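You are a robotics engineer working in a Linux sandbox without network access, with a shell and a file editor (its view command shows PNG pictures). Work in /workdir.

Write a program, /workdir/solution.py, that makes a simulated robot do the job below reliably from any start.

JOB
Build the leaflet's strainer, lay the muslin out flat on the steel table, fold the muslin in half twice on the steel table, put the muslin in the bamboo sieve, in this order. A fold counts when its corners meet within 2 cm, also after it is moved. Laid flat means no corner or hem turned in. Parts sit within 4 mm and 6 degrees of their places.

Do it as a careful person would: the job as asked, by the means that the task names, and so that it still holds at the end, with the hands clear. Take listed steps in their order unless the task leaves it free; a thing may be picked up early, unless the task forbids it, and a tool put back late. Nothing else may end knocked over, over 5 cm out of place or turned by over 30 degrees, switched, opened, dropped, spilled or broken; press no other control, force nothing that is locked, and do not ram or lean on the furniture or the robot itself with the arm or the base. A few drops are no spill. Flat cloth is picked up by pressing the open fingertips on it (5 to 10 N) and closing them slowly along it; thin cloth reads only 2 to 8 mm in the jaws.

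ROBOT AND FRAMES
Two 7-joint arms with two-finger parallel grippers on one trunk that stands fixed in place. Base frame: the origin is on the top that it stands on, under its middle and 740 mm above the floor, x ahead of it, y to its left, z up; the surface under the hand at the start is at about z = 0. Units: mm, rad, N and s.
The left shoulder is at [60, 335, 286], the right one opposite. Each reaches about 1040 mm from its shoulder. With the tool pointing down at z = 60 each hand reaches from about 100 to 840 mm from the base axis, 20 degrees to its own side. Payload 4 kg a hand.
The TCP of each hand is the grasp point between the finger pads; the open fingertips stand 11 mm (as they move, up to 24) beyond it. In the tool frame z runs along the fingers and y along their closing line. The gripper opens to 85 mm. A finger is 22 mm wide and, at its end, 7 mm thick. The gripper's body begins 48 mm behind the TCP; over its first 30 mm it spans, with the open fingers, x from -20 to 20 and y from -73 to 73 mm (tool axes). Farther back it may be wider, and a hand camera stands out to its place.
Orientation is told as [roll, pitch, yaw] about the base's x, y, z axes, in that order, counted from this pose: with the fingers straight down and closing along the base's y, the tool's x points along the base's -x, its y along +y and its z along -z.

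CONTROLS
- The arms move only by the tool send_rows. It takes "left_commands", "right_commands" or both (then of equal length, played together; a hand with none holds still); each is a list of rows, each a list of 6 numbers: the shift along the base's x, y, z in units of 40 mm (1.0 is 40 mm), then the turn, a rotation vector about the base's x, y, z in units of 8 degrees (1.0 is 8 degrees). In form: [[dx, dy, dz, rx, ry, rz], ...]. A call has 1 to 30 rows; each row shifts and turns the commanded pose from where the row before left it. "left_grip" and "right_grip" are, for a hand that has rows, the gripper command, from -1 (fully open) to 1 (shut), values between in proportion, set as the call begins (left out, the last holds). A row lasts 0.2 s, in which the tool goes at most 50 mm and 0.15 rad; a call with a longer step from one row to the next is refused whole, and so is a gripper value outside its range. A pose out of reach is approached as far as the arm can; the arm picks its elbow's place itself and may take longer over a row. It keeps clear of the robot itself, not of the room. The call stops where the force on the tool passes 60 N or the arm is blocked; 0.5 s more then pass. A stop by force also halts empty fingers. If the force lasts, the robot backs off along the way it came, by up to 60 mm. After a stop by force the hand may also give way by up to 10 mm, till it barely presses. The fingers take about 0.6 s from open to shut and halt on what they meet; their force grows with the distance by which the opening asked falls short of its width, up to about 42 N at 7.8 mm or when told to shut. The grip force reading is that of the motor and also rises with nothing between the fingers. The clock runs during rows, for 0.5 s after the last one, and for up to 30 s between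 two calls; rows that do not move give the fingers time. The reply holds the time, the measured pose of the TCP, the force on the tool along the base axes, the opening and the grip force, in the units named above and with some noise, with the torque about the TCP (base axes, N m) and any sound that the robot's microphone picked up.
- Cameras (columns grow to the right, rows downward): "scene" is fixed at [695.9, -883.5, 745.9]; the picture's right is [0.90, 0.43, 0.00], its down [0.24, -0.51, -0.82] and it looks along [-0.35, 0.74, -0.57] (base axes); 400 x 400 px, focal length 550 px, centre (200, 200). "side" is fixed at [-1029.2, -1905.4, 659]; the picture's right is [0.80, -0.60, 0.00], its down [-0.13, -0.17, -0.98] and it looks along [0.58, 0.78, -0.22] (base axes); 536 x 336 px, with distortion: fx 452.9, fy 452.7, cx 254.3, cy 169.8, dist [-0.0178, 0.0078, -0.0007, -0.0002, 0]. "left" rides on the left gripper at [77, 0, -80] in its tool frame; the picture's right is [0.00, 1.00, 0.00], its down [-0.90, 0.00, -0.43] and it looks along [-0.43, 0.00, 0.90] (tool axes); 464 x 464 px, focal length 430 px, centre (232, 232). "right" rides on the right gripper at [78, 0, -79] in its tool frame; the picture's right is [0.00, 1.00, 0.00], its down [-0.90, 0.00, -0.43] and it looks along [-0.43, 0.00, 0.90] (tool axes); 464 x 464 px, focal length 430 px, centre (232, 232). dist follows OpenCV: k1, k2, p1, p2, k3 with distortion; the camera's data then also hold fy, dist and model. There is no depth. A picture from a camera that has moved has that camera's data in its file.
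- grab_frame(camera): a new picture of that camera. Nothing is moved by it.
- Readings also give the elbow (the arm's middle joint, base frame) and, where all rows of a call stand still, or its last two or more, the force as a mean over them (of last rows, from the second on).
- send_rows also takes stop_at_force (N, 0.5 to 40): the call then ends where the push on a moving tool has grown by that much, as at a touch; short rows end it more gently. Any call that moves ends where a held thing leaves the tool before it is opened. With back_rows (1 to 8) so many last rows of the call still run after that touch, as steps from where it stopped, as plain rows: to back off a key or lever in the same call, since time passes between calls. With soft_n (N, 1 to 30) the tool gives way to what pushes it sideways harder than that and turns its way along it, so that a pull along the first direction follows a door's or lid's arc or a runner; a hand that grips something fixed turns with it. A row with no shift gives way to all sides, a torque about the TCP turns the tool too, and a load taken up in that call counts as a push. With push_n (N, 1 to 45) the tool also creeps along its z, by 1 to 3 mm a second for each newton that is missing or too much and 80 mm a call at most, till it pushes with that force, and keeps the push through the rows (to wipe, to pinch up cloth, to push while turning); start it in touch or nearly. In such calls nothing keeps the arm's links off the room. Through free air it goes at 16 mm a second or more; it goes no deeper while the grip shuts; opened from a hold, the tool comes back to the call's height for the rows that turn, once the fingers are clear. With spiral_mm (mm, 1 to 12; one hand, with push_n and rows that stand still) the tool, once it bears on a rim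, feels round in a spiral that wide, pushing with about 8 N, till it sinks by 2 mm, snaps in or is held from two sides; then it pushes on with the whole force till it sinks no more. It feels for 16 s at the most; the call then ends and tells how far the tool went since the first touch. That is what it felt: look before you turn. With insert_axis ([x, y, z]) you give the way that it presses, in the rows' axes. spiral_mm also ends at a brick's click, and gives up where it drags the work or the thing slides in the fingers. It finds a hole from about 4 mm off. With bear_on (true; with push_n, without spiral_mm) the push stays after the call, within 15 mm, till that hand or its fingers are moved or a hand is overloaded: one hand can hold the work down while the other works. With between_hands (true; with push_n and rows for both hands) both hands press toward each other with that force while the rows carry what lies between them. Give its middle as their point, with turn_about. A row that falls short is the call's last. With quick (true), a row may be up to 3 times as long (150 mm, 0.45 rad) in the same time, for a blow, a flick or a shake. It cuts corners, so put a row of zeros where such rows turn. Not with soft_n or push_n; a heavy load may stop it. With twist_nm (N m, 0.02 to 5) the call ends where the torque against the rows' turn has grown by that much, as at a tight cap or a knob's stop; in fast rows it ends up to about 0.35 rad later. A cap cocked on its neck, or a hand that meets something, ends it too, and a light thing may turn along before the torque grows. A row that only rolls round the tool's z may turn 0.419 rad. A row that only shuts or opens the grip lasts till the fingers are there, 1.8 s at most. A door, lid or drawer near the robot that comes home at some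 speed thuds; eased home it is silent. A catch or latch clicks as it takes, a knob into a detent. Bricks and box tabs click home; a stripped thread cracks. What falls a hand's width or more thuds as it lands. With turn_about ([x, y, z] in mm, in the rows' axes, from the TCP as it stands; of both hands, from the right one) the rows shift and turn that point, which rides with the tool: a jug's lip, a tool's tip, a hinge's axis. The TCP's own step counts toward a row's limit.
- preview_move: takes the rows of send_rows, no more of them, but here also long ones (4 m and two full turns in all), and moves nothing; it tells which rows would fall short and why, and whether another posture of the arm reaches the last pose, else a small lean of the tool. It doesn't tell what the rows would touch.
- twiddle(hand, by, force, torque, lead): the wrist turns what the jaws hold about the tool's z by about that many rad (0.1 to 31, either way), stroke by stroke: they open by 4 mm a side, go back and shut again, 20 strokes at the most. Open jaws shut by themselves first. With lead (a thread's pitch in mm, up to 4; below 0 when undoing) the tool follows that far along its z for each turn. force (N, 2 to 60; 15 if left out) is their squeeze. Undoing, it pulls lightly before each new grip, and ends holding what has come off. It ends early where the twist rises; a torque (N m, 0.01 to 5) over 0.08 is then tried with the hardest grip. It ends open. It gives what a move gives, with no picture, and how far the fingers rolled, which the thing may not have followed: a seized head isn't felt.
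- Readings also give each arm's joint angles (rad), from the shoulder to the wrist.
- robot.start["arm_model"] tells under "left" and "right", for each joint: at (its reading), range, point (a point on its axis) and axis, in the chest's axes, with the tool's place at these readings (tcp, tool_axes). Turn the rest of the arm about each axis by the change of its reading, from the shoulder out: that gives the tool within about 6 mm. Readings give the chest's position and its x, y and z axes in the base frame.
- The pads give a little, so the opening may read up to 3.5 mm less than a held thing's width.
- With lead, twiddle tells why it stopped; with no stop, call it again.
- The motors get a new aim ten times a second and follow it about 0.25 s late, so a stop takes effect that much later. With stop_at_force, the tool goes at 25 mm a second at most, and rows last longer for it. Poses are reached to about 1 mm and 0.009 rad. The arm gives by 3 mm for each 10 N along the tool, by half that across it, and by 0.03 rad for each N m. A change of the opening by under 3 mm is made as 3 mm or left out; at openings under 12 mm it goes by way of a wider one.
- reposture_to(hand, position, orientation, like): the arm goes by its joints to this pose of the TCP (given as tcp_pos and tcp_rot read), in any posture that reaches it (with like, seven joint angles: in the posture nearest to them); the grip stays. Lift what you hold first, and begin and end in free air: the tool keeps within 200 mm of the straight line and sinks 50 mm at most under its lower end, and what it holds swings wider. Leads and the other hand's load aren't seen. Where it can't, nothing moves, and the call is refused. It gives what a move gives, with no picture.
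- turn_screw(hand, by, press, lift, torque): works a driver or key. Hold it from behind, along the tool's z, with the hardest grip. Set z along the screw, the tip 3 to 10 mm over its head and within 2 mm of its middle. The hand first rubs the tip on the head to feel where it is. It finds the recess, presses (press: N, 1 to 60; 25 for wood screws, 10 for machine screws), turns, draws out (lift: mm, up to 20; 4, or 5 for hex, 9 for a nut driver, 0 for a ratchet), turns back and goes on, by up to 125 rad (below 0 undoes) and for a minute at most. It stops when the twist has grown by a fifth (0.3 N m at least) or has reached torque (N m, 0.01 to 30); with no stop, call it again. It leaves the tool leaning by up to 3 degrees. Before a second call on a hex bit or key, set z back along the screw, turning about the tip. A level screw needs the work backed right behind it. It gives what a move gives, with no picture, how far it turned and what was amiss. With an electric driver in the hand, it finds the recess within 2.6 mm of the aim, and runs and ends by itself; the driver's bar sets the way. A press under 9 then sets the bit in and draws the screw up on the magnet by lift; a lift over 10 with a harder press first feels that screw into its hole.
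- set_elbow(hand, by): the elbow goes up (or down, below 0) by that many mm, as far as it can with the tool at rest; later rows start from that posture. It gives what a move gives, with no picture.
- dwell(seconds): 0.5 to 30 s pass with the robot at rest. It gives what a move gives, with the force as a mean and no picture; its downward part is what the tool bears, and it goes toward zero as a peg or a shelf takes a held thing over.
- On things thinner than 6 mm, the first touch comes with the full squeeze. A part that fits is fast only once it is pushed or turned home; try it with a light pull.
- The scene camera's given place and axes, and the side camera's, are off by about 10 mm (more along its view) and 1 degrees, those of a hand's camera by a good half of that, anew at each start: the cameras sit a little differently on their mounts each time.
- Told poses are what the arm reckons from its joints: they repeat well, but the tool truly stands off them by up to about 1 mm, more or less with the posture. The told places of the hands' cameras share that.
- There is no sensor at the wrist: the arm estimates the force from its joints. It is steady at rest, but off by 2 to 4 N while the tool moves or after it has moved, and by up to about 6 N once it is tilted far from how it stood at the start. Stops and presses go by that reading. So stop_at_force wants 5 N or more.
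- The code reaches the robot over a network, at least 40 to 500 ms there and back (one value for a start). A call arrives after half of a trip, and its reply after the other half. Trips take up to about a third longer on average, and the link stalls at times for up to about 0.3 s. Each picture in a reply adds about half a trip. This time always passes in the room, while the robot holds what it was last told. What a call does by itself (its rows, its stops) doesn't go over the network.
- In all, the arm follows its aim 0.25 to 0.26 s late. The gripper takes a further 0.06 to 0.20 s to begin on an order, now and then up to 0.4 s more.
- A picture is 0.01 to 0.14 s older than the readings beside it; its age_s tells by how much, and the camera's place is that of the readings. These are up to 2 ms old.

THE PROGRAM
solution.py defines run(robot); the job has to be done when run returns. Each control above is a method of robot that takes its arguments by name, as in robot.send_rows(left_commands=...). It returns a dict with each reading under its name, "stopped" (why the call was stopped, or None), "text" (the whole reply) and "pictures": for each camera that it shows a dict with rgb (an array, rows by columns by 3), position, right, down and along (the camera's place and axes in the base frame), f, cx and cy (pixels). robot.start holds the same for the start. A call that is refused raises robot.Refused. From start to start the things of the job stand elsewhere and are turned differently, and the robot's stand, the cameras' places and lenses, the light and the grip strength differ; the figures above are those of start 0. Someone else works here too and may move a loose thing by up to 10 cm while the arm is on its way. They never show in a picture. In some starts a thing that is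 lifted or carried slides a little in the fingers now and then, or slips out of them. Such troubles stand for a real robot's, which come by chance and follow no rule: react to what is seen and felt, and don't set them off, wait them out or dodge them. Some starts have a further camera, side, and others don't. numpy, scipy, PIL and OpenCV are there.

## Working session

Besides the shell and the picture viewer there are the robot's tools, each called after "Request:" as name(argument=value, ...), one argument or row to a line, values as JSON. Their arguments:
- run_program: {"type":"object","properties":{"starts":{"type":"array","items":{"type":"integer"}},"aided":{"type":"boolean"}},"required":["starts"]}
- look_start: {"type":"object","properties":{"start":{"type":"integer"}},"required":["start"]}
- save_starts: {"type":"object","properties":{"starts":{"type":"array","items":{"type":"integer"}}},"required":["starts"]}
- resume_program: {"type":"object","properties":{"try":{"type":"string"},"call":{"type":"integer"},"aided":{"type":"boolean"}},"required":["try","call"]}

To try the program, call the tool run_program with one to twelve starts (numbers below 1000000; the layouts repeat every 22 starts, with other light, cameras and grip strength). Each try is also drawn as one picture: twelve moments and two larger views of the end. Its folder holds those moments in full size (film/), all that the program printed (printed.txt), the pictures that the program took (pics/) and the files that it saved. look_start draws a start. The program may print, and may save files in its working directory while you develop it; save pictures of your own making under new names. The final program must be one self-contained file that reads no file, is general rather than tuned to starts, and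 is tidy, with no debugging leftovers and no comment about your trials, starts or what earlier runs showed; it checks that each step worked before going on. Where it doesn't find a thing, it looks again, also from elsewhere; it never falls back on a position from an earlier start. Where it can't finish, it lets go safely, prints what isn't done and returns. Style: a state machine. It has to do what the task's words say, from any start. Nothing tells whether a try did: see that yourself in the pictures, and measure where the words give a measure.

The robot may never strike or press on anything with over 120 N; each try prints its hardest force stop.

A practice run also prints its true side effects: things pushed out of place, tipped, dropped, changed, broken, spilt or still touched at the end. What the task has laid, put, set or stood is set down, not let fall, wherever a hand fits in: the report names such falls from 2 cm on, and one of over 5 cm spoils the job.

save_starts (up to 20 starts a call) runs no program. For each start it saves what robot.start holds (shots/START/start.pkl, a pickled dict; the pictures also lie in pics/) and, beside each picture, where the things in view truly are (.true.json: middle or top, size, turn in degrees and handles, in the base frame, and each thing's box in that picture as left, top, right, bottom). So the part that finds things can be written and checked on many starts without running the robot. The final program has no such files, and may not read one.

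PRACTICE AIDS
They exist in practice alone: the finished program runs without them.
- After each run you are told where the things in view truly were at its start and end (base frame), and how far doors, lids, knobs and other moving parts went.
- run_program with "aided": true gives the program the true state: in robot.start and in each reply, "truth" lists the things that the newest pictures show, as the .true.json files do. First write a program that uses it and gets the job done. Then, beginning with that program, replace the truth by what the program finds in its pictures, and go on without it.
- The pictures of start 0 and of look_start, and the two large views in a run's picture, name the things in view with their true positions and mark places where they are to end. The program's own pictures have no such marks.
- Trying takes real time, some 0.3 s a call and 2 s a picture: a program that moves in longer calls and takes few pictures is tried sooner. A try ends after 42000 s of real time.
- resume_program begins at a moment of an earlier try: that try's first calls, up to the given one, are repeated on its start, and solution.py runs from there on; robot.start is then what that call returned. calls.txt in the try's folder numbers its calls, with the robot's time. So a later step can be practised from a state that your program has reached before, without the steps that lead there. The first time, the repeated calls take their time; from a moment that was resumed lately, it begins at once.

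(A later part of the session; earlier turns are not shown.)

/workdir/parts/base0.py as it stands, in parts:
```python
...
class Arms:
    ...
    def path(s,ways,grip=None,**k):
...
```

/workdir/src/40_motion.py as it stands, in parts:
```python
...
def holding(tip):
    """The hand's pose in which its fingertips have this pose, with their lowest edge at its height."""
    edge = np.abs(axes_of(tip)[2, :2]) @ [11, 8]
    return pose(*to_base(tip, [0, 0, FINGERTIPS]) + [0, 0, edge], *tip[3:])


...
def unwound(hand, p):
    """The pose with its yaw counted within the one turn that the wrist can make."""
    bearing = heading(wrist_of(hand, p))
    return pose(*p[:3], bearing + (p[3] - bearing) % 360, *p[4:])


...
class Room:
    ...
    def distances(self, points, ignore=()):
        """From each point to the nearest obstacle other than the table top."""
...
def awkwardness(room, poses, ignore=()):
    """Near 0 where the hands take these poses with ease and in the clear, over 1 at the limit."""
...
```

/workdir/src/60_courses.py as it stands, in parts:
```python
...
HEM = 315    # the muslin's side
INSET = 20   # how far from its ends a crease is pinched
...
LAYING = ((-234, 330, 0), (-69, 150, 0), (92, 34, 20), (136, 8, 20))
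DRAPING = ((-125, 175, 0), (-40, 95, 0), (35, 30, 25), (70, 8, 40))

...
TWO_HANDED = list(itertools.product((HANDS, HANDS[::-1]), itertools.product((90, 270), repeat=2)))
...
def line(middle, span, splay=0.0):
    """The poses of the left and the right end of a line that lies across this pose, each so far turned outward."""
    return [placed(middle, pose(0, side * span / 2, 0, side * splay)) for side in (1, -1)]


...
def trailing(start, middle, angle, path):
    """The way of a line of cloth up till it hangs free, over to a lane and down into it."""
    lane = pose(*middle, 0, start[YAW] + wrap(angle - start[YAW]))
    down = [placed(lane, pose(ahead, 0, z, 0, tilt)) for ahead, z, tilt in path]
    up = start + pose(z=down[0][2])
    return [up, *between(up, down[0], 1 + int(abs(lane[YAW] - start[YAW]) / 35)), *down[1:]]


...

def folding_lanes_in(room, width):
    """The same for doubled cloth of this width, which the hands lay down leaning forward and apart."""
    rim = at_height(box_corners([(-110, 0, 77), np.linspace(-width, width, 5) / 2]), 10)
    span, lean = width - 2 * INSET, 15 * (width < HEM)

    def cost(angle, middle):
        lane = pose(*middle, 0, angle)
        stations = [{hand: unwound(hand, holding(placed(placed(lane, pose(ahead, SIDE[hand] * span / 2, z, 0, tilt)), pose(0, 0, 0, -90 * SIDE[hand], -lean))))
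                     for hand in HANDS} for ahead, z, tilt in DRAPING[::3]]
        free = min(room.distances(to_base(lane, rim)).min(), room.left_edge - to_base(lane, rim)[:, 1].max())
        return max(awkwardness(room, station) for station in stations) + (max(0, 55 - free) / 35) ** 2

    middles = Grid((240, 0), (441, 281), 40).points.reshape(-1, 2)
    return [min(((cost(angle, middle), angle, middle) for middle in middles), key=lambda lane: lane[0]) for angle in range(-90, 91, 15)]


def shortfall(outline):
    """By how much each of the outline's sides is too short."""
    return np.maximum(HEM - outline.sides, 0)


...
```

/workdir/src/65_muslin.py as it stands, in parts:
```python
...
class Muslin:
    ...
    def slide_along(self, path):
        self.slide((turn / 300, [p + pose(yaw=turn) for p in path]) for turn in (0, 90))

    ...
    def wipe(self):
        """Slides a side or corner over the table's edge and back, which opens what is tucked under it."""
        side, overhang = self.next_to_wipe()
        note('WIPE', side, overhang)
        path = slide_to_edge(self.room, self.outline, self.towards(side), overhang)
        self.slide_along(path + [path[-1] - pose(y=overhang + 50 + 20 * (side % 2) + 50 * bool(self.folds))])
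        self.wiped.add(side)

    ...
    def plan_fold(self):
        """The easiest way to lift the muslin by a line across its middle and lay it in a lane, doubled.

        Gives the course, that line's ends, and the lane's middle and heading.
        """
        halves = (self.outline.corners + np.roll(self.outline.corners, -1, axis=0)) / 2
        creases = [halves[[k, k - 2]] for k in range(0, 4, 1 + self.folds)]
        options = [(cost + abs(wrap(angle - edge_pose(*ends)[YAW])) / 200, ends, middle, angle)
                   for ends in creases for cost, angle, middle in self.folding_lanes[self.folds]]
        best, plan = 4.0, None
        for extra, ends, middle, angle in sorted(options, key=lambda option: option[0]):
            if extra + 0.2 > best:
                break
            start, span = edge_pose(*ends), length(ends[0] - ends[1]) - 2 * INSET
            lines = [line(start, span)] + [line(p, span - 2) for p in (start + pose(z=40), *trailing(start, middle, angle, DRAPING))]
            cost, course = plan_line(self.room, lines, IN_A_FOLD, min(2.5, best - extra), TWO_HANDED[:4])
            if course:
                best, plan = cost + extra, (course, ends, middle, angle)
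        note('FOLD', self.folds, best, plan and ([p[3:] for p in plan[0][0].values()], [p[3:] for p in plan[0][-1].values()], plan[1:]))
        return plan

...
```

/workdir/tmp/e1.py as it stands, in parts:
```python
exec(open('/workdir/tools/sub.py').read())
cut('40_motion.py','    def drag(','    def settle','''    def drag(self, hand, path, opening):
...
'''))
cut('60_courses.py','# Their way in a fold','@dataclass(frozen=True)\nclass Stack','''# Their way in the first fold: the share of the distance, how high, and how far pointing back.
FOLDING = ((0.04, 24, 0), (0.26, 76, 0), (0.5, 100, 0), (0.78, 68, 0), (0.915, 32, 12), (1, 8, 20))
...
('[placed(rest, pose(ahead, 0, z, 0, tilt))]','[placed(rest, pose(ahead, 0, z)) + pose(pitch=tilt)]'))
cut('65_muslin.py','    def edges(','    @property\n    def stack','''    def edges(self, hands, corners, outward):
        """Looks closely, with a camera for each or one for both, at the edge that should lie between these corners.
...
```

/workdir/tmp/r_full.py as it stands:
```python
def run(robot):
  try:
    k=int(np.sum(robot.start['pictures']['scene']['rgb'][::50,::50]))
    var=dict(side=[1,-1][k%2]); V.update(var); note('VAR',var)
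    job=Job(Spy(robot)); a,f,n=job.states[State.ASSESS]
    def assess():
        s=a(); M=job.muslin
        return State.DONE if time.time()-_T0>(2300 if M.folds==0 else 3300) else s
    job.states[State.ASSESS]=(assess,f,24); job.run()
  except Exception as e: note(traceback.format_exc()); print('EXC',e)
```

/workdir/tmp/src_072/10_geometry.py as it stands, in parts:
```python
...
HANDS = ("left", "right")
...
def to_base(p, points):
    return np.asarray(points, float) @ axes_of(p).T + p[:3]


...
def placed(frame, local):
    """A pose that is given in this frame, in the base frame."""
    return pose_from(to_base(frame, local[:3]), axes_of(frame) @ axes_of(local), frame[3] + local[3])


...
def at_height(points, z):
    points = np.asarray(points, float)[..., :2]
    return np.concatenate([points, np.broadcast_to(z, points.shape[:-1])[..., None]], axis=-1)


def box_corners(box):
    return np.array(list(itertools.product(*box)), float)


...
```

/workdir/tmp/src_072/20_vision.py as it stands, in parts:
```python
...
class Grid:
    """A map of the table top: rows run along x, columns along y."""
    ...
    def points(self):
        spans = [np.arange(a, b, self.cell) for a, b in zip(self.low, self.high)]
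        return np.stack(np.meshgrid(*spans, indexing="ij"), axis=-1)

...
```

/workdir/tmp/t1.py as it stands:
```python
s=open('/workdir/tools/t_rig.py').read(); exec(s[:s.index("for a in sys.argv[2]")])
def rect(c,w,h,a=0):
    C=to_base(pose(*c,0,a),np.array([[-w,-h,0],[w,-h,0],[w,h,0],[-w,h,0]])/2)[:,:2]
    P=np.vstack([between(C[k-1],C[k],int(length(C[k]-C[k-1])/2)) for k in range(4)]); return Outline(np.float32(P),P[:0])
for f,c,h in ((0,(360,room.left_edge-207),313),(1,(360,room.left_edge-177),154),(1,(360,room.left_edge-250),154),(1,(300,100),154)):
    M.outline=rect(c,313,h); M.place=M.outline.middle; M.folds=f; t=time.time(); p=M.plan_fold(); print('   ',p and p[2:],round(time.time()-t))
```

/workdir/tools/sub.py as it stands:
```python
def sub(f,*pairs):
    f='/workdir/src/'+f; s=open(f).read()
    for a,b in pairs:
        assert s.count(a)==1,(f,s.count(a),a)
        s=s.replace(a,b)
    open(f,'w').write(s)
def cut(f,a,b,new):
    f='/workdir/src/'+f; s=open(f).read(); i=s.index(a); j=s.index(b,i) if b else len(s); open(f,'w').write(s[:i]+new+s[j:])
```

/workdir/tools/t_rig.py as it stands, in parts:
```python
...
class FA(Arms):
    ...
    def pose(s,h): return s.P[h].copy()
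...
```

```bash
cd /workdir; python3 - <<'E'
exec(open('/workdir/tools/sub.py').read())
cut('60_courses.py',"def folding_lanes_in","def shortfall(",'''def folding_lanes_in(room, width):
    """The same for doubled cloth of this width, which the hands lay down leaning forward and apart."""
    rim = at_height(box_corners([(-110, 0, 77), np.linspace(-width, width, 5) / 2]), 10)
    span, lean = width - 2 * INSET, 15 * (width < HEM)

    def cost(angle, middle):
        lane, hands = pose(*middle, 0, angle), HANDS[::1 if abs(angle) <= 90 else -1]
        free = min(room.distances(to_base(lane, rim)).min(), room.left_edge - to_base(lane, rim)[:, 1].max())
        stations = [{hand: unwound(hand, holding(placed(end, pose(yaw=yaw, pitch=-lean)))) for hand, end, yaw in zip(hands, line(p, span), (270, 90))}
                    for p in trailing(lane, middle, angle, DRAPING)[1::3]]
        return max(awkwardness(room, station) for station in stations) / 4 + (max(0, 50 - free) / 35) ** 2

    middles = Grid((220, 0), (461, 281), 40).points.reshape(-1, 2)
    return [min(((cost(angle, middle), angle, middle) for middle in middles), key=lambda lane: lane[0]) for angle in range(-180, 180, 20)]


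''')
sub('60_courses.py',("(35, 30, 25), (70, 8, 40))","(35, 30, 20), (70, 8, 28))"))
sub('65_muslin.py',("min(2.5, best - extra), TWO_HANDED[:4])","min(2.5, best - extra))"),
("""        self.slide_along(path + [path[-1] - pose(y=overhang + 50 + 20 * (side % 2) + 50 * bool(self.folds))])""",
"""        self.slide_along(path + [path[-1] - pose(y=overhang + 50 + 20 * (side % 2) + 70 * bool(self.folds))])"""))
E
tools/mk.sh tmp/r_full.py; for r in '069*122' '069*119' '051*111' '051*108'; do python3 tmp/t1.py $r | sed 's/array//g; s/  */ /g' | cut -c1-100 | paste - -; done
```

```text
FOLD 0 0.22 ([([270., 0., 0.]), ([90., 6., 0.])], [([270., 0., -34.]), ([90., 6., 22.])], (([[360. ,	 (([340, 40]), 0) 0
FOLD 1 0.22 ([([270., -18., 0.]), ([ 90., -12., 0.])], [([270., -18., -34.]), ([ 90., -12., 28.])], 	 (([300, 0]), 0) 0
FOLD 1 0.21 ([([270., -18., 0.]), ([ 90., -12., 0.])], [([270., -18., -34.]), ([ 90., -12., 28.])], 	 (([300, 0]), 0) 0
FOLD 1 0.5 ([([270., -12., 0.]), ([ 90., -18., 0.])], [([270., -12., -28.]), ([ 84., -18., 34.])], (	 (([300, 0]), 0) 1
FOLD 0 0.0 ([([270., 0., 0.]), ([270., 0., 0.])], [([270., 0., -28.]), ([270., 0., -28.])], (([[360.	 (([340, 0]), 0) 0
FOLD 1 0.2 ([([270., -18., 0.]), ([ 90., -12., 0.])], [([270., -18., -28.]), ([ 90., -12., 28.])], (	 (([340, 0]), 0) 0
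FOLD 1 0.2 ([([270., -18., 0.]), ([ 90., -12., 0.])], [([270., -18., -28.]), ([ 90., -12., 28.])], (	 (([340, 0]), 0) 0
FOLD 1 0.49 ([([270., -12., 0.]), ([ 90., -18., 0.])], [([270., -12., -28.]), ([ 90., -18., 28.])], 	 (([340, 0]), 0) 0
FOLD 0 0.58 ([([270., 0., 0.]), ([270., 0., 0.])], [([250., 0., -34.]), ([250., 0., -34.])], (([[360	 (([300, 240]), -20) 1
FOLD 1 0.63 ([([270., -18., 0.]), ([ 90., -12., 0.])], [([270., -18., -28.]), ([ 90., -12., 28.])], 	 (([260, 40]), 0) 0
FOLD 1 0.63 ([([270., -18., 0.]), ([ 90., -12., 0.])], [([270., -18., -28.]), ([ 90., -12., 28.])], 	 (([260, 40]), 0) 0
FOLD 1 0.78 ([([270., -12., 0.]), ([ 90., -18., 0.])], [([270., -12., -28.]), ([ 96., -18., 22.])], 	 (([260, 40]), 0) 0
FOLD 0 0.17 ([([90., 0., 0.]), ([270., 0., 0.])], [([90., 0., 28.]), ([270., 0., -28.])], (([[360. ,	 (([260, 0]), 0) 0
FOLD 1 0.27 ([([270., -18., 0.]), ([ 90., -12., 0.])], [([270., -18., -28.]), ([ 90., -12., 28.])], 	 (([260, 0]), 0) 0
FOLD 1 0.27 ([([270., -18., 0.]), ([ 90., -12., 0.])], [([270., -18., -28.]), ([ 90., -12., 28.])], 	 (([260, 0]), 0) 0
FOLD 1 0.56 ([([270., -12., 0.]), ([ 90., -18., 0.])], [([270., -12., -28.]), ([ 90., -18., 28.])], 	 (([260, 0]), 0) 0
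```

Request:
run_program(
  starts=[130,131,132,133,134,135,136,137,138,139,140,141],
  aided=true,
)

```text
start 130: the program ran to its end; ended at 418 s after 198 calls; force stops 0; side effects: none; picture: runs/073_start130/film.png
truly, at the start (base frame, mm): sieve batten middle [379.0, 173.0, 13.0], turned -89.0 degrees; sieve batten middle [500.0, 260.0, 13.0], turned -119.0 degrees; bamboo sieve middle [156.0, 148.0, 21.0], turned 91.0 degrees; muslin middle [295.0, -52.0, 15.0], its own corners [[404.0, -29.0, 12.0], [305.0, 64.0, 10.0], [294.0, -114.0, 29.0], [330.0, -192.0, 1.0]], 24% lying open; bamboo sieve top [156.0, 148.0, 4.0], turned -89.0 degrees; strainer leaflet middle [538.0, -112.0, 133.0], turned -87.0 degrees; light switch rocker middle [684.0, 150.0, 453.0], turned to 7.0 degrees (shut -7.0, open 7.0); blue syrup pan middle [290.0, -370.0, 38.0], turned 0.0 degrees
truly, at the end (base frame, mm): sieve batten middle [292.0, -424.0, 79.0], turned 0.0 degrees; sieve batten middle [291.0, -315.0, 79.0], turned -180.0 degrees; bamboo sieve middle [291.0, -368.0, 104.0], turned 90.0 degrees; muslin middle [207.0, 67.0, 7.0], its own corners [[74.0, 181.0, 8.0], [312.0, 146.0, 5.0], [358.0, -30.0, 10.0], [137.0, -63.0, 1.0]], 62% lying open; steel table top [270.0, -54.0, 0.0], turned 90.0 degrees; bamboo sieve top [291.0, -368.0, 87.0], turned 180.0 degrees; strainer leaflet middle [538.0, -112.0, 133.0], turned -87.0 degrees
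truly, parts that move: light switch rocker turns from -7 (shut) to 7 (open) degrees: 7 at the start, 7 to 7 on the way, 7 at the end
ADD_BATTEN: the batten is not where it was
ASSESS: the left hand fell short of its place
ASSESS: the left hand fell short of its place
ASSESS: the left hand fell short of its place
ASSESS: the left hand fell short of its place
ASSESS: the left hand fell short of its place
ASSESS: the left hand fell short of its place
ASSESS: the left hand fell short of its place
ASSESS: the left hand fell short of its place
ASSESS: the left hand fell short of its place
ASSESS: the left hand fell short of its place
ASSESS: the left hand fell short of its place
ASSESS: the left hand fell short of its place
ASSESS: the left hand fell short of its place
ASSESS: the left hand fell short of its place
ASSESS: the left hand fell short of its place
ASSESS: the left hand fell short of its place
ASSESS: the left hand fell short of its place
ASSESS: the left hand fell short of its place
ASSESS: the left hand fell short of its place
ASSESS: the left hand fell short of its place
ASSESS: the left hand fell short of its place
ASSESS: the left hand fell short of its place
Not done: laying the muslin out flat, folding the muslin twice, putting the muslin in the sieve.

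start 131: the program ran to its end; ended at 750 s after 311 calls; force stops 0; side effects: none; picture: runs/073_start131/film.png
truly, at the start (base frame, mm): sieve batten middle [616.0, 275.0, 13.0], turned -107.0 degrees; sieve batten middle [465.0, 233.0, 13.0], turned -97.0 degrees; bamboo sieve middle [262.0, 221.0, 21.0], turned 10.0 degrees; muslin middle [279.0, -47.0, 15.0], its own corners [[398.0, -53.0, 1.0], [326.0, 3.0, 2.0], [189.0, -74.0, 1.0], [226.0, -156.0, 1.0]], 25% lying open; steel table top [320.0, -4.0, 0.0], turned 90.0 degrees; bamboo sieve top [262.0, 221.0, 4.0], turned -170.0 degrees; light switch rocker middle [734.0, 200.0, 453.0], turned to 7.0 degrees (shut -7.0, open 7.0); strainer leaflet middle [619.0, -98.0, 133.0], turned -88.0 degrees; blue syrup pan middle [340.0, -320.0, 38.0], turned 0.0 degrees
truly, at the end (base frame, mm): sieve batten middle [341.0, -265.0, 79.0], turned -180.0 degrees; sieve batten middle [340.0, -374.0, 79.0], turned 0.0 degrees; bamboo sieve middle [341.0, -320.0, 104.0], turned 0.0 degrees; muslin middle [362.0, 211.0, 2.0], its own corners [[164.0, 226.0, 19.0], [370.0, 414.0, 10.0], [578.0, 204.0, 12.0], [347.0, 9.0, 13.0]], 94% lying open; steel table top [320.0, -4.0, 0.0], turned 90.0 degrees; bamboo sieve top [341.0, -320.0, 87.0], turned -180.0 degrees; blue syrup pan middle [340.0, -320.0, 38.0], turned 0.0 degrees
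truly, parts that move: light switch rocker turns from -7 (shut) to 7 (open) degrees: 7 at the start, 7 to 7 on the way, 7 at the end
ADD_BATTEN: the batten is not between the fingers
Done.

start 132: the program ran to its end; ended at 743 s after 326 calls; force stops 0; side effects: none; picture: runs/073_start132/film.png
truly, at the start (base frame, mm): sieve batten middle [520.0, 203.0, 13.0], turned -94.0 degrees; sieve batten middle [342.0, 234.0, 13.0], turned -103.0 degrees; bamboo sieve middle [162.0, 147.0, 21.0], turned 3.0 degrees; muslin middle [270.0, -79.0, 14.0], its own corners [[385.0, -83.0, 1.0], [323.0, -18.0, 2.0], [193.0, -106.0, 1.0], [182.0, -171.0, 1.0]], 24% lying open; steel table top [320.0, -55.0, 0.0], turned 90.0 degrees; bamboo sieve top [162.0, 147.0, 4.0], turned -177.0 degrees; strainer leaflet middle [612.0, -175.0, 133.0], turned -95.0 degrees; light switch rocker middle [735.0, 150.0, 453.0], turned to 7.0 degrees (shut -7.0, open 7.0); blue syrup pan middle [340.0, -370.0, 38.0], turned 0.0 degrees
truly, at the end (base frame, mm): sieve batten middle [340.0, -425.0, 79.0], turned 0.0 degrees; sieve batten middle [341.0, -315.0, 79.0], turned 180.0 degrees; bamboo sieve middle [340.0, -370.0, 104.0], turned 0.0 degrees; muslin middle [368.0, 144.0, 2.0], its own corners [[584.0, 166.0, 3.0], [343.0, 353.0, 17.0], [159.0, 113.0, 1.0], [386.0, -64.0, 13.0]], 94% lying open; steel table top [320.0, -55.0, 0.0], turned 90.0 degrees; bamboo sieve top [340.0, -370.0, 87.0], turned 180.0 degrees; blue syrup pan middle [340.0, -370.0, 38.0], turned 0.0 degrees; strainer leaflet middle [621.0, -180.0, 133.0], turned -97.0 degrees; light switch rocker middle [735.0, 150.0, 453.0], turned to 7.0 degrees (shut -7.0, open 7.0)
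truly, parts that move: light switch rocker turns from -7 (shut) to 7 (open) degrees: 7 at the start, 7 to 7 on the way, 7 at the end
LAY_OUT: the muslin is not between the fingers
LAY_OUT: the muslin is not between the fingers
Done.

start 133: the program ran to its end; ended at 792 s after 337 calls; force stops 0; side effects: none; picture: runs/073_start133/film.png
truly, at the start (base frame, mm): sieve batten middle [402.0, 360.0, 13.0], turned -88.0 degrees; sieve batten middle [502.0, 361.0, 13.0], turned -74.0 degrees; bamboo sieve middle [261.0, 332.0, 21.0], turned 0.0 degrees; muslin middle [304.0, 47.0, 17.0], its own corners [[406.0, 7.0, 1.0], [360.0, 85.0, 2.0], [201.0, 85.0, 1.0], [269.0, -52.0, 1.0]], 20% lying open; steel table top [270.0, 45.0, 0.0], turned 90.0 degrees; bamboo sieve top [261.0, 332.0, 4.0], turned -180.0 degrees; strainer leaflet middle [545.0, -37.0, 133.0], turned -93.0 degrees; light switch rocker middle [685.0, 250.0, 453.0], turned to 7.0 degrees (shut -7.0, open 7.0); blue syrup pan middle [290.0, -270.0, 38.0], turned 0.0 degrees
truly, at the end (base frame, mm): sieve batten middle [290.0, -215.0, 79.0], turned 0.0 degrees; sieve batten middle [290.0, -325.0, 79.0], turned 0.0 degrees; bamboo sieve middle [291.0, -269.0, 104.0], turned 0.0 degrees; muslin middle [257.0, 140.0, 2.0], its own corners [[46.0, 165.0, 11.0], [294.0, 346.0, 1.0], [466.0, 115.0, 24.0], [229.0, -75.0, 1.0]], 94% lying open; steel table top [270.0, 45.0, 0.0], turned 90.0 degrees; bamboo sieve top [291.0, -269.0, 87.0], turned 180.0 degrees; light switch rocker middle [685.0, 250.0, 453.0], turned to 7.0 degrees (shut -7.0, open 7.0); blue syrup pan middle [290.0, -270.0, 38.0], turned 0.0 degrees
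truly, parts that move: light switch rocker turns from -7 (shut) to 7 (open) degrees: 7 at the start, 7 to 7 on the way, 7 at the end
LAY_OUT: the muslin is not between the fingers
ASSESS: stopped in row 11 (right hand): the arm was blocked (hand on the other arm); the commanded pose is now the measured one
ASSESS: stopped in row 6 (left hand): the arm was blocked (hand on the other arm); the commanded pose is now the measured one
ASSESS: stopped in row 6 (left hand): the arm was blocked (hand on the other arm); the commanded pose is now the measured one
ASSESS: stopped in row 6 (left hand): the arm was blocked (hand on the other arm); the commanded pose is now the measured one
ASSESS: stopped in row 5 (left hand): the arm was blocked (hand on the other arm); the commanded pose is now the measured one
ASSESS: stopped in row 6 (right hand): the arm was blocked (hand on the other arm); the commanded pose is now the measured one
ASSESS: stopped in row 6 (left hand): the arm was blocked (hand on the other arm); the commanded pose is now the measured one
WIPE: the muslin cannot be slid that way
WIPE: the muslin cannot be slid that way
WIPE: the muslin cannot be slid that way
WIPE: the muslin cannot be slid that way
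WIPE: the muslin cannot be slid that way
WIPE: the muslin cannot be slid that way
WIPE: the muslin cannot be slid that way
WIPE: the muslin cannot be slid that way
WIPE: the muslin cannot be slid that way
WIPE: the muslin cannot be slid that way
Not done: laying the muslin out flat, folding the muslin twice, putting the muslin in the sieve.

start 134: the program ran to its end; ended at 673 s after 284 calls; force stops 0; side effects: none; picture: runs/073_start134/film.png
truly, at the start (base frame, mm): sieve batten middle [411.0, 173.0, 13.0], turned -99.0 degrees; sieve batten middle [571.0, 226.0, 13.0], turned -63.0 degrees; bamboo sieve middle [206.0, 151.0, 21.0], turned -90.0 degrees; muslin middle [327.0, -89.0, 14.0], its own corners [[438.0, -74.0, 1.0], [353.0, -16.0, 1.0], [257.0, -122.0, 2.0], [345.0, -202.0, 2.0]], 23% lying open; steel table top [320.0, -55.0, 0.0], turned 90.0 degrees; bamboo sieve top [206.0, 151.0, 4.0], turned 90.0 degrees; light switch rocker middle [735.0, 150.0, 453.0], turned to 7.0 degrees (shut -7.0, open 7.0); strainer leaflet middle [595.0, -178.0, 133.0], turned -95.0 degrees; blue syrup pan middle [340.0, -370.0, 38.0], turned 0.0 degrees
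truly, at the end (base frame, mm): sieve batten middle [341.0, -425.0, 79.0], turned -180.0 degrees; sieve batten middle [340.0, -315.0, 79.0], turned 0.0 degrees; bamboo sieve middle [341.0, -368.0, 104.0], turned -90.0 degrees; muslin middle [264.0, 150.0, 4.0], its own corners [[327.0, 329.0, 13.0], [149.0, 108.0, 2.0], [195.0, -44.0, 8.0], [464.0, 104.0, 2.0]], 75% lying open; steel table top [320.0, -55.0, 0.0], turned 90.0 degrees; bamboo sieve top [341.0, -368.0, 87.0], turned 180.0 degrees; blue syrup pan middle [340.0, -370.0, 38.0], turned 0.0 degrees; strainer leaflet middle [595.0, -178.0, 133.0], turned -95.0 degrees; light switch rocker middle [735.0, 150.0, 453.0], turned to 7.0 degrees (shut -7.0, open 7.0)
truly, parts that move: light switch rocker turns from -7 (shut) to 7 (open) degrees: 7 at the start, 7 to 7 on the way, 7 at the end
LAY_OUT: stopped in row 3 (left hand): the held thing left the tool; the commanded pose is now the measured one
Done.

start 135: the program ran to its end; ended at 921 s after 317 calls; force stops 0; side effects: none; picture: runs/073_start135/film.png
truly, at the start (base frame, mm): sieve batten middle [441.0, 201.0, 13.0], turned -97.0 degrees; sieve batten middle [594.0, 263.0, 13.0], turned -97.0 degrees; bamboo sieve middle [253.0, 229.0, 21.0], turned 81.0 degrees; muslin middle [241.0, -55.0, 17.0], its own corners [[346.0, -100.0, 1.0], [317.0, -2.0, 1.0], [139.0, -34.0, 1.0], [206.0, -158.0, 1.0]], 23% lying open; steel table top [320.0, -55.0, 0.0], turned 90.0 degrees; bamboo sieve top [253.0, 229.0, 4.0], turned -99.0 degrees; strainer leaflet middle [590.0, -122.0, 133.0], turned -89.0 degrees; light switch rocker middle [735.0, 150.0, 453.0], turned to 7.0 degrees (shut -7.0, open 7.0); blue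 syrup pan middle [340.0, -370.0, 38.0], turned 0.0 degrees
truly, at the end (base frame, mm): sieve batten middle [341.0, -424.0, 79.0], turned -180.0 degrees; sieve batten middle [341.0, -314.0, 79.0], turned -180.0 degrees; bamboo sieve middle [340.0, -367.0, 104.0], turned 91.0 degrees; muslin middle [352.0, 211.0, 2.0], its own corners [[518.0, 353.0, 10.0], [212.0, 375.0, 2.0], [183.0, 77.0, 10.0], [477.0, 54.0, 9.0]], 94% lying open; steel table top [320.0, -55.0, 0.0], turned 90.0 degrees; bamboo sieve top [340.0, -367.0, 87.0], turned -179.0 degrees; blue syrup pan middle [340.0, -369.0, 38.0], turned 0.0 degrees; strainer leaflet middle [593.0, -122.0, 133.0], turned -90.0 degrees; light switch rocker middle [735.0, 150.0, 453.0], turned to 7.0 degrees (shut -7.0, open 7.0)
truly, parts that move: light switch rocker turns from -7 (shut) to 7 (open) degrees: 7 at the start, 7 to 7 on the way, 7 at the end
ADD_BATTEN: the batten is not between the fingers
Done.

start 136: the program ran to its end; ended at 771 s after 312 calls; force stops 0; side effects: none; picture: runs/073_start136/film.png
truly, at the start (base frame, mm): sieve batten middle [461.0, 293.0, 13.0], turned -87.0 degrees; sieve batten middle [596.0, 263.0, 13.0], turned -66.0 degrees; bamboo sieve middle [284.0, 243.0, 21.0], turned 165.0 degrees; muslin middle [324.0, -47.0, 14.0], its own corners [[443.0, -46.0, 1.0], [369.0, 4.0, 1.0], [231.0, -73.0, 1.0], [270.0, -164.0, 1.0]], 26% lying open; steel table top [320.0, -4.0, 0.0], turned 90.0 degrees; bamboo sieve top [284.0, 243.0, 4.0], turned -15.0 degrees; strainer leaflet middle [591.0, -132.0, 133.0], turned -88.0 degrees; light switch rocker middle [735.0, 200.0, 453.0], turned to 7.0 degrees (shut -7.0, open 7.0); blue syrup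 pan middle [340.0, -320.0, 38.0], turned 0.0 degrees
truly, at the end (base frame, mm): sieve batten middle [339.0, -375.0, 79.0], turned 0.0 degrees; sieve batten middle [340.0, -265.0, 79.0], turned 0.0 degrees; bamboo sieve middle [339.0, -319.0, 104.0], turned -180.0 degrees; muslin middle [321.0, 224.0, 11.0], its own corners [[475.0, 222.0, 7.0], [229.0, 120.0, 2.0], [296.0, 154.0, 9.0], [432.0, 224.0, 1.0]], 31% lying open; steel table top [320.0, -4.0, 0.0], turned 90.0 degrees; bamboo sieve top [339.0, -319.0, 87.0], turned -180.0 degrees; blue syrup pan middle [340.0, -320.0, 38.0], turned 0.0 degrees; light switch rocker middle [735.0, 200.0, 453.0], turned to 7.0 degrees (shut -7.0, open 7.0); strainer leaflet middle [591.0, -132.0, 133.0], turned -88.0 degrees
truly, parts that move: light switch rocker turns from -7 (shut) to 7 (open) degrees: 7 at the start, 7 to 7 on the way, 7 at the end
LAY_OUT: stopped in row 3 (right hand): the held thing left the tool; the commanded pose is now the measured one
Done.

start 137: the program ran to its end; ended at 762 s after 331 calls; force stops 0; side effects: none; picture: runs/073_start137/film.png
truly, at the start (base frame, mm): sieve batten middle [433.0, 271.0, 13.0], turned -93.0 degrees; sieve batten middle [573.0, 263.0, 13.0], turned -107.0 degrees; bamboo sieve middle [277.0, 225.0, 21.0], turned 8.0 degrees; muslin middle [345.0, -60.0, 15.0], its own corners [[461.0, -95.0, 3.0], [402.0, -29.0, 1.0], [254.0, -65.0, 1.0], [276.0, -157.0, 1.0]], 25% lying open; steel table top [320.0, -4.0, 0.0], turned 90.0 degrees; bamboo sieve top [277.0, 225.0, 4.0], turned -172.0 degrees; strainer leaflet middle [576.0, -129.0, 133.0], turned -91.0 degrees; light switch rocker middle [735.0, 200.0, 453.0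], turned to 7.0 degrees (shut -7.0, open 7.0); blue syrup pan middle [340.0, -320.0, 38.0], turned 0.0 degrees
truly, at the end (base frame, mm): sieve batten middle [340.0, -375.0, 79.0], turned 0.0 degrees; sieve batten middle [339.0, -266.0, 79.0], turned -180.0 degrees; bamboo sieve middle [340.0, -320.0, 104.0], turned 0.0 degrees; muslin middle [359.0, 254.0, 2.0], its own corners [[194.0, 393.0, 1.0], [261.0, 127.0, 1.0], [519.0, 122.0, 12.0], [491.0, 405.0, 20.0]], 92% lying open; steel table top [320.0, -4.0, 0.0], turned 90.0 degrees; bamboo sieve top [340.0, -320.0, 87.0], turned -180.0 degrees; blue syrup pan middle [340.0, -320.0, 38.0], turned 0.0 degrees; light switch rocker middle [735.0, 200.0, 453.0], turned to 7.0 degrees (shut -7.0, open 7.0); strainer leaflet middle [576.0, -129.0, 133.0], turned -91.0 degrees
truly, parts that move: light switch rocker turns from -7 (shut) to 7 (open) degrees: 7 at the start, 7 to 7 on the way, 7 at the end
ADD_BATTEN: the batten is not where it was
Done.

start 138: the program ran to its end; ended at 712 s after 306 calls; force stops 0; side effects: none; picture: runs/073_start138/film.png
truly, at the start (base frame, mm): sieve batten middle [459.0, 272.0, 13.0], turned -90.0 degrees; sieve batten middle [621.0, 278.0, 13.0], turned -93.0 degrees; bamboo sieve middle [248.0, 204.0, 21.0], turned 9.0 degrees; muslin middle [382.0, -44.0, 13.0], its own corners [[496.0, -64.0, 1.0], [445.0, 15.0, 2.0], [317.0, -115.0, 1.0], [361.0, -146.0, 1.0]], 23% lying open; bamboo sieve top [248.0, 204.0, 4.0], turned -171.0 degrees; strainer leaflet middle [612.0, -137.0, 133.0], turned -88.0 degrees; light switch rocker middle [735.0, 200.0, 453.0], turned to 7.0 degrees (shut -7.0, open 7.0); blue syrup pan middle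 [340.0, -320.0, 38.0], turned 0.0 degrees
truly, at the end (base frame, mm): sieve batten middle [341.0, -376.0, 79.0], turned 0.0 degrees; sieve batten middle [341.0, -266.0, 79.0], turned 180.0 degrees; bamboo sieve middle [340.0, -320.0, 104.0], turned 0.0 degrees; muslin middle [361.0, 211.0, 3.0], its own corners [[148.0, 215.0, 3.0], [396.0, 62.0, 1.0], [575.0, 215.0, 7.0], [351.0, 385.0, 12.0]], 87% lying open; steel table top [320.0, -4.0, 0.0], turned 90.0 degrees; bamboo sieve top [340.0, -320.0, 87.0], turned -180.0 degrees; blue syrup pan middle [340.0, -320.0, 38.0], turned 0.0 degrees; light switch rocker middle [735.0, 200.0, 453.0], turned to 7.0 degrees (shut -7.0, open 7.0); strainer leaflet middle [612.0, -137.0, 133.0], turned -88.0 degrees
truly, parts that move: light switch rocker turns from -7 (shut) to 7 (open) degrees: 7 at the start, 7 to 7 on the way, 7 at the end
Done.

start 139: the program ran to its end; ended at 725 s after 301 calls; force stops 0; side effects: none; picture: runs/073_start139/film.png
truly, at the start (base frame, mm): sieve batten middle [474.0, 302.0, 13.0], turned -90.0 degrees; sieve batten middle [592.0, 279.0, 13.0], turned 89.0 degrees; bamboo sieve middle [295.0, 264.0, 21.0], turned 170.0 degrees; muslin middle [302.0, -28.0, 11.0], its own corners [[416.0, -55.0, 1.0], [367.0, 20.0, 2.0], [212.0, -26.0, 1.0], [192.0, -158.0, 1.0]], 30% lying open; steel table top [320.0, -4.0, 0.0], turned 90.0 degrees; bamboo sieve top [295.0, 264.0, 4.0], turned -10.0 degrees; strainer leaflet middle [593.0, -94.0, 133.0], turned -91.0 degrees; light switch rocker middle [735.0, 200.0, 453.0], turned to 7.0 degrees (shut -7.0, open 7.0); blue syrup pan middle [340.0, -320.0, 38.0], turned 0.0 degrees
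truly, at the end (base frame, mm): sieve batten middle [341.0, -375.0, 79.0], turned 0.0 degrees; sieve batten middle [341.0, -265.0, 79.0], turned 0.0 degrees; bamboo sieve middle [339.0, -320.0, 104.0], turned -179.0 degrees; muslin middle [357.0, 270.0, 2.0], its own corners [[216.0, 432.0, 1.0], [213.0, 151.0, 12.0], [501.0, 110.0, 7.0], [507.0, 397.0, 8.0]], 92% lying open; steel table top [320.0, -4.0, 0.0], turned 90.0 degrees; bamboo sieve top [339.0, -320.0, 87.0], turned -179.0 degrees; blue syrup pan middle [340.0, -320.0, 38.0], turned 0.0 degrees; light switch rocker middle [735.0, 200.0, 453.0], turned to 7.0 degrees (shut -7.0, open 7.0); strainer leaflet middle [588.0, -107.0, 133.0], turned -90.0 degrees
truly, parts that move: light switch rocker turns from -7 (shut) to 7 (open) degrees: 7 at the start, 7 to 7 on the way, 7 at the end
Done.

start 140: the program ran to its end; ended at 821 s after 320 calls; force stops 0; side effects: none; picture: runs/073_start140/film.png
truly, at the start (base frame, mm): sieve batten middle [455.0, 307.0, 13.0], turned -90.0 degrees; sieve batten middle [605.0, 271.0, 13.0], turned -72.0 degrees; bamboo sieve middle [269.0, 246.0, 21.0], turned 28.0 degrees; muslin middle [327.0, -68.0, 15.0], its own corners [[445.0, -82.0, 1.0], [393.0, -8.0, 1.0], [276.0, -82.0, 4.0], [253.0, -160.0, 1.0]], 24% lying open; steel table top [320.0, -4.0, 0.0], turned 90.0 degrees; bamboo sieve top [269.0, 246.0, 4.0], turned -152.0 degrees; strainer leaflet middle [608.0, -121.0, 133.0], turned -95.0 degrees; light switch rocker middle [734.0, 200.0, 453.0], turned to 7.0 degrees (shut -7.0, open 7.0); blue syrup pan middle [340.0, -320.0, 38.0], turned 0.0 degrees
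truly, at the end (base frame, mm): sieve batten middle [340.0, -375.0, 79.0], turned 0.0 degrees; sieve batten middle [340.0, -265.0, 79.0], turned 0.0 degrees; bamboo sieve middle [342.0, -319.0, 104.0], turned -1.0 degrees; muslin middle [352.0, -356.0, 96.0], its own corners [[425.0, -263.0, 88.0], [413.0, -347.0, 90.0], [431.0, -327.0, 88.0], [399.0, -266.0, 89.0]], 24% lying open; steel table top [320.0, -4.0, 0.0], turned 90.0 degrees; bamboo sieve top [342.0, -319.0, 87.0], turned 179.0 degrees; blue syrup pan middle [340.0, -320.0, 38.0], turned 0.0 degrees; light switch rocker middle [734.0, 200.0, 453.0], turned to 7.0 degrees (shut -7.0, open 7.0); strainer leaflet middle [608.0, -121.0, 133.0], turned -95.0 degrees
truly, parts that move: light switch rocker turns from -7 (shut) to 7 (open) degrees: 7 at the start, 7 to 7 on the way, 7 at the end
Done.

start 141: the program ran to its end; ended at 770 s after 325 calls; force stops 0; side effects: none; picture: runs/073_start141/film.png
truly, at the start (base frame, mm): sieve batten middle [466.0, 250.0, 13.0], turned -90.0 degrees; sieve batten middle [602.0, 236.0, 13.0], turned 137.0 degrees; bamboo sieve middle [284.0, 208.0, 21.0], turned 72.0 degrees; muslin middle [299.0, -77.0, 16.0], its own corners [[401.0, -110.0, 1.0], [358.0, -21.0, 2.0], [204.0, -40.0, 4.0], [217.0, -161.0, 1.0]], 21% lying open; steel table top [320.0, -55.0, 0.0], turned 90.0 degrees; bamboo sieve top [284.0, 208.0, 4.0], turned -108.0 degrees; light switch rocker middle [735.0, 150.0, 453.0], turned to 7.0 degrees (shut -7.0, open 7.0); strainer leaflet middle [620.0, -114.0, 133.0], turned -93.0 degrees; blue syrup pan middle [340.0, -370.0, 38.0], turned 0.0 degrees
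truly, at the end (base frame, mm): sieve batten middle [339.0, -425.0, 79.0], turned 0.0 degrees; sieve batten middle [341.0, -315.0, 79.0], turned -180.0 degrees; bamboo sieve middle [339.0, -369.0, 104.0], turned 90.0 degrees; muslin middle [354.0, 166.0, 4.0], its own corners [[384.0, -49.0, 1.0], [185.0, 151.0, 2.0], [302.0, 345.0, 2.0], [535.0, 197.0, 1.0]], 84% lying open; steel table top [320.0, -55.0, 0.0], turned 90.0 degrees; bamboo sieve top [339.0, -369.0, 87.0], turned 180.0 degrees; blue syrup pan middle [340.0, -370.0, 38.0], turned 0.0 degrees
truly, parts that move: light switch rocker turns from -7 (shut) to 7 (open) degrees: 7 at the start, 7 to 7 on the way, 7 at the end
Done.
```

```bash
cd /workdir; python3 tools/fs.py 073
```

```text
== 73_start130 side1 !en is not where it was r351 .23 LAY@145T .79 LAY@160H !ell short of its place ! ! ! ! ! ! ! ! ! ! ! ! ! ! ! ! ! ! ! ! ! r737
== 73_start131 side1 !ot between the fingers r354 .23 LAY@142T .75 LAY@156H .96 w0 .92 sm.. .96
   F@195#1 g1.9,1.9 .48<8/13,45/45> w4 .48<7/8,44/44>
   F@225#2 g2.3,4.9 .27<124/124> LAY@244T .32 LAY@260T .85 w0 .94 SH@288 .95 w5 .94 r2332
== 73_start132 side1 r280 .22 LAY@119T !ot between the fingers .24 LAY@132T .55 LAY@153H .75 LAY@167T ! .75 LAY@180T .93 w0 .92 w5 .94 sm.. .94 w1 .92 w4 .93 sm. .91 LAY@263Hf .94 w0 .92 w3 .92 sm.... .93 r2336
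== 73_start133 side-1 r305 .2 LAY@120T !ot between the fingers .21 LAY@135T .43 LAY@150T .56 LAY@165H !s now the measured one !s now the measured one ! ! !s now the measured one !s now the measured one !s now the measured one .31 LAY@187T .81 w0 .74 SH@220 .89 w4 !annot be slid that way SH@230 .89 w4 ! SH@245 .9 w4 ! SH@255 .89 w3 ! SH@268 .89 w4 ! SH@278 .9 w4 ! SH@288 .89 w5 ! SH@303 .95 w4 ! SH@313 .95 w3 ! SH@323 .94 w5 ! r2189
== 73_start134 side1 r306 .21 LAY@118T .78 LAY@132H .94 w0 .91 w4 .91 SH@168 .95
   F@178#1 g2.2,1.9 .47<29/30,8/9> w4 .48<6/9,6/8>
   F@207#2 g8.9,3.7 .27<178/178> LAY@225T !s now the measured one .26 LAY@238T .25 LAY@254T .52 LAY@269H .75 r2480
== 73_start135 side1 !ot between the fingers r392 .21 LAY@142T .48 LAY@163T .87 w0 .87 w3 .88 w4 .86 sm..XX.... .92 w7 .83 w1 .85 w2 .93 smX.. .94 r2349
== 73_start136 side1 r303 .25 LAY@118T .69 LAY@133H .96 w0 .89 w3 .85 LAY@169H .94 w0 .89 w4 .9 sm..... .95
   F@234#1 g2.0,2.0 .49<6/6,4/5> w4 .49<3/3,4/6>
   F@265#2 g8.8,3.2 .27<111/111> LAY@283T !s now the measured one .27 LAY@296T .31 r2609
== 73_start137 side-1 !en is not where it was r326 .23 LAY@135T .8 LAY@150H .93 w0 .93 w5 .95
   F@187#1 g1.6,1.6 .48<15/15,87/87> w4 .48<13/13,87/87>
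   F@216#2 g7.6,3.6 .28<137/137> LAY@234T .71 LAY@248H .9 w0 .89 w3 .86 w4 .85 sm..X.... .92 r2408
== 73_start138 side1 r281 .22 LAY@117T .62 LAY@133H .78 LAY@147H .89 w0 .88 w5 .9 w4 .9 sm.. .92
   F@207#1 g2.1,8.7 .49<30/30,81/81> w4 .49<36/36,82/82>
   F@237#2 g2.1,7.6 .3<199/199> LAY@255T .58 LAY@269H .9 w0 .89 w3 .86 r2306
== 73_start139 side1 r318 .27 LAY@123T .75 LAY@138H .93 w0 .95 w5 .95
   F@181#1 g2.4,1.9 .46<43/43,33/33> w4 .47<44/44,34/34>
   F@210#2 g2.9,2.9 .29<171/172> LAY@229T .58 LAY@243H .79 LAY@258H .83 LAY@273T .86 w0 .92 r2399
== 73_start140 side1 r330 .23 LAY@122T .58 LAY@137T .75 LAY@151H .94 w0 .94 w5 .93 w4 .92 sm.... .94
   F@221#1 g1.6,1.6 .49<51/51,13/13> w4 .49<52/52,13/13>
   F@251#2 g2.4,1.9 .24<49/49> w3 .24<48/48>
   ST@282 g9.2 END<85/85> r2566
== 73_start141 side-1 r288 .19 LAY@118T .71 LAY@133H .95 w0 .75 LAY@160H .88 w0 .87 LAY@186H .94 w0 .81 LAY@215T .93 w0 .83 w5 .82 LAY@252H .92 w0 .92 w3 .84 LAY@288H .92 w0 .88 w3 .84 r2335
```

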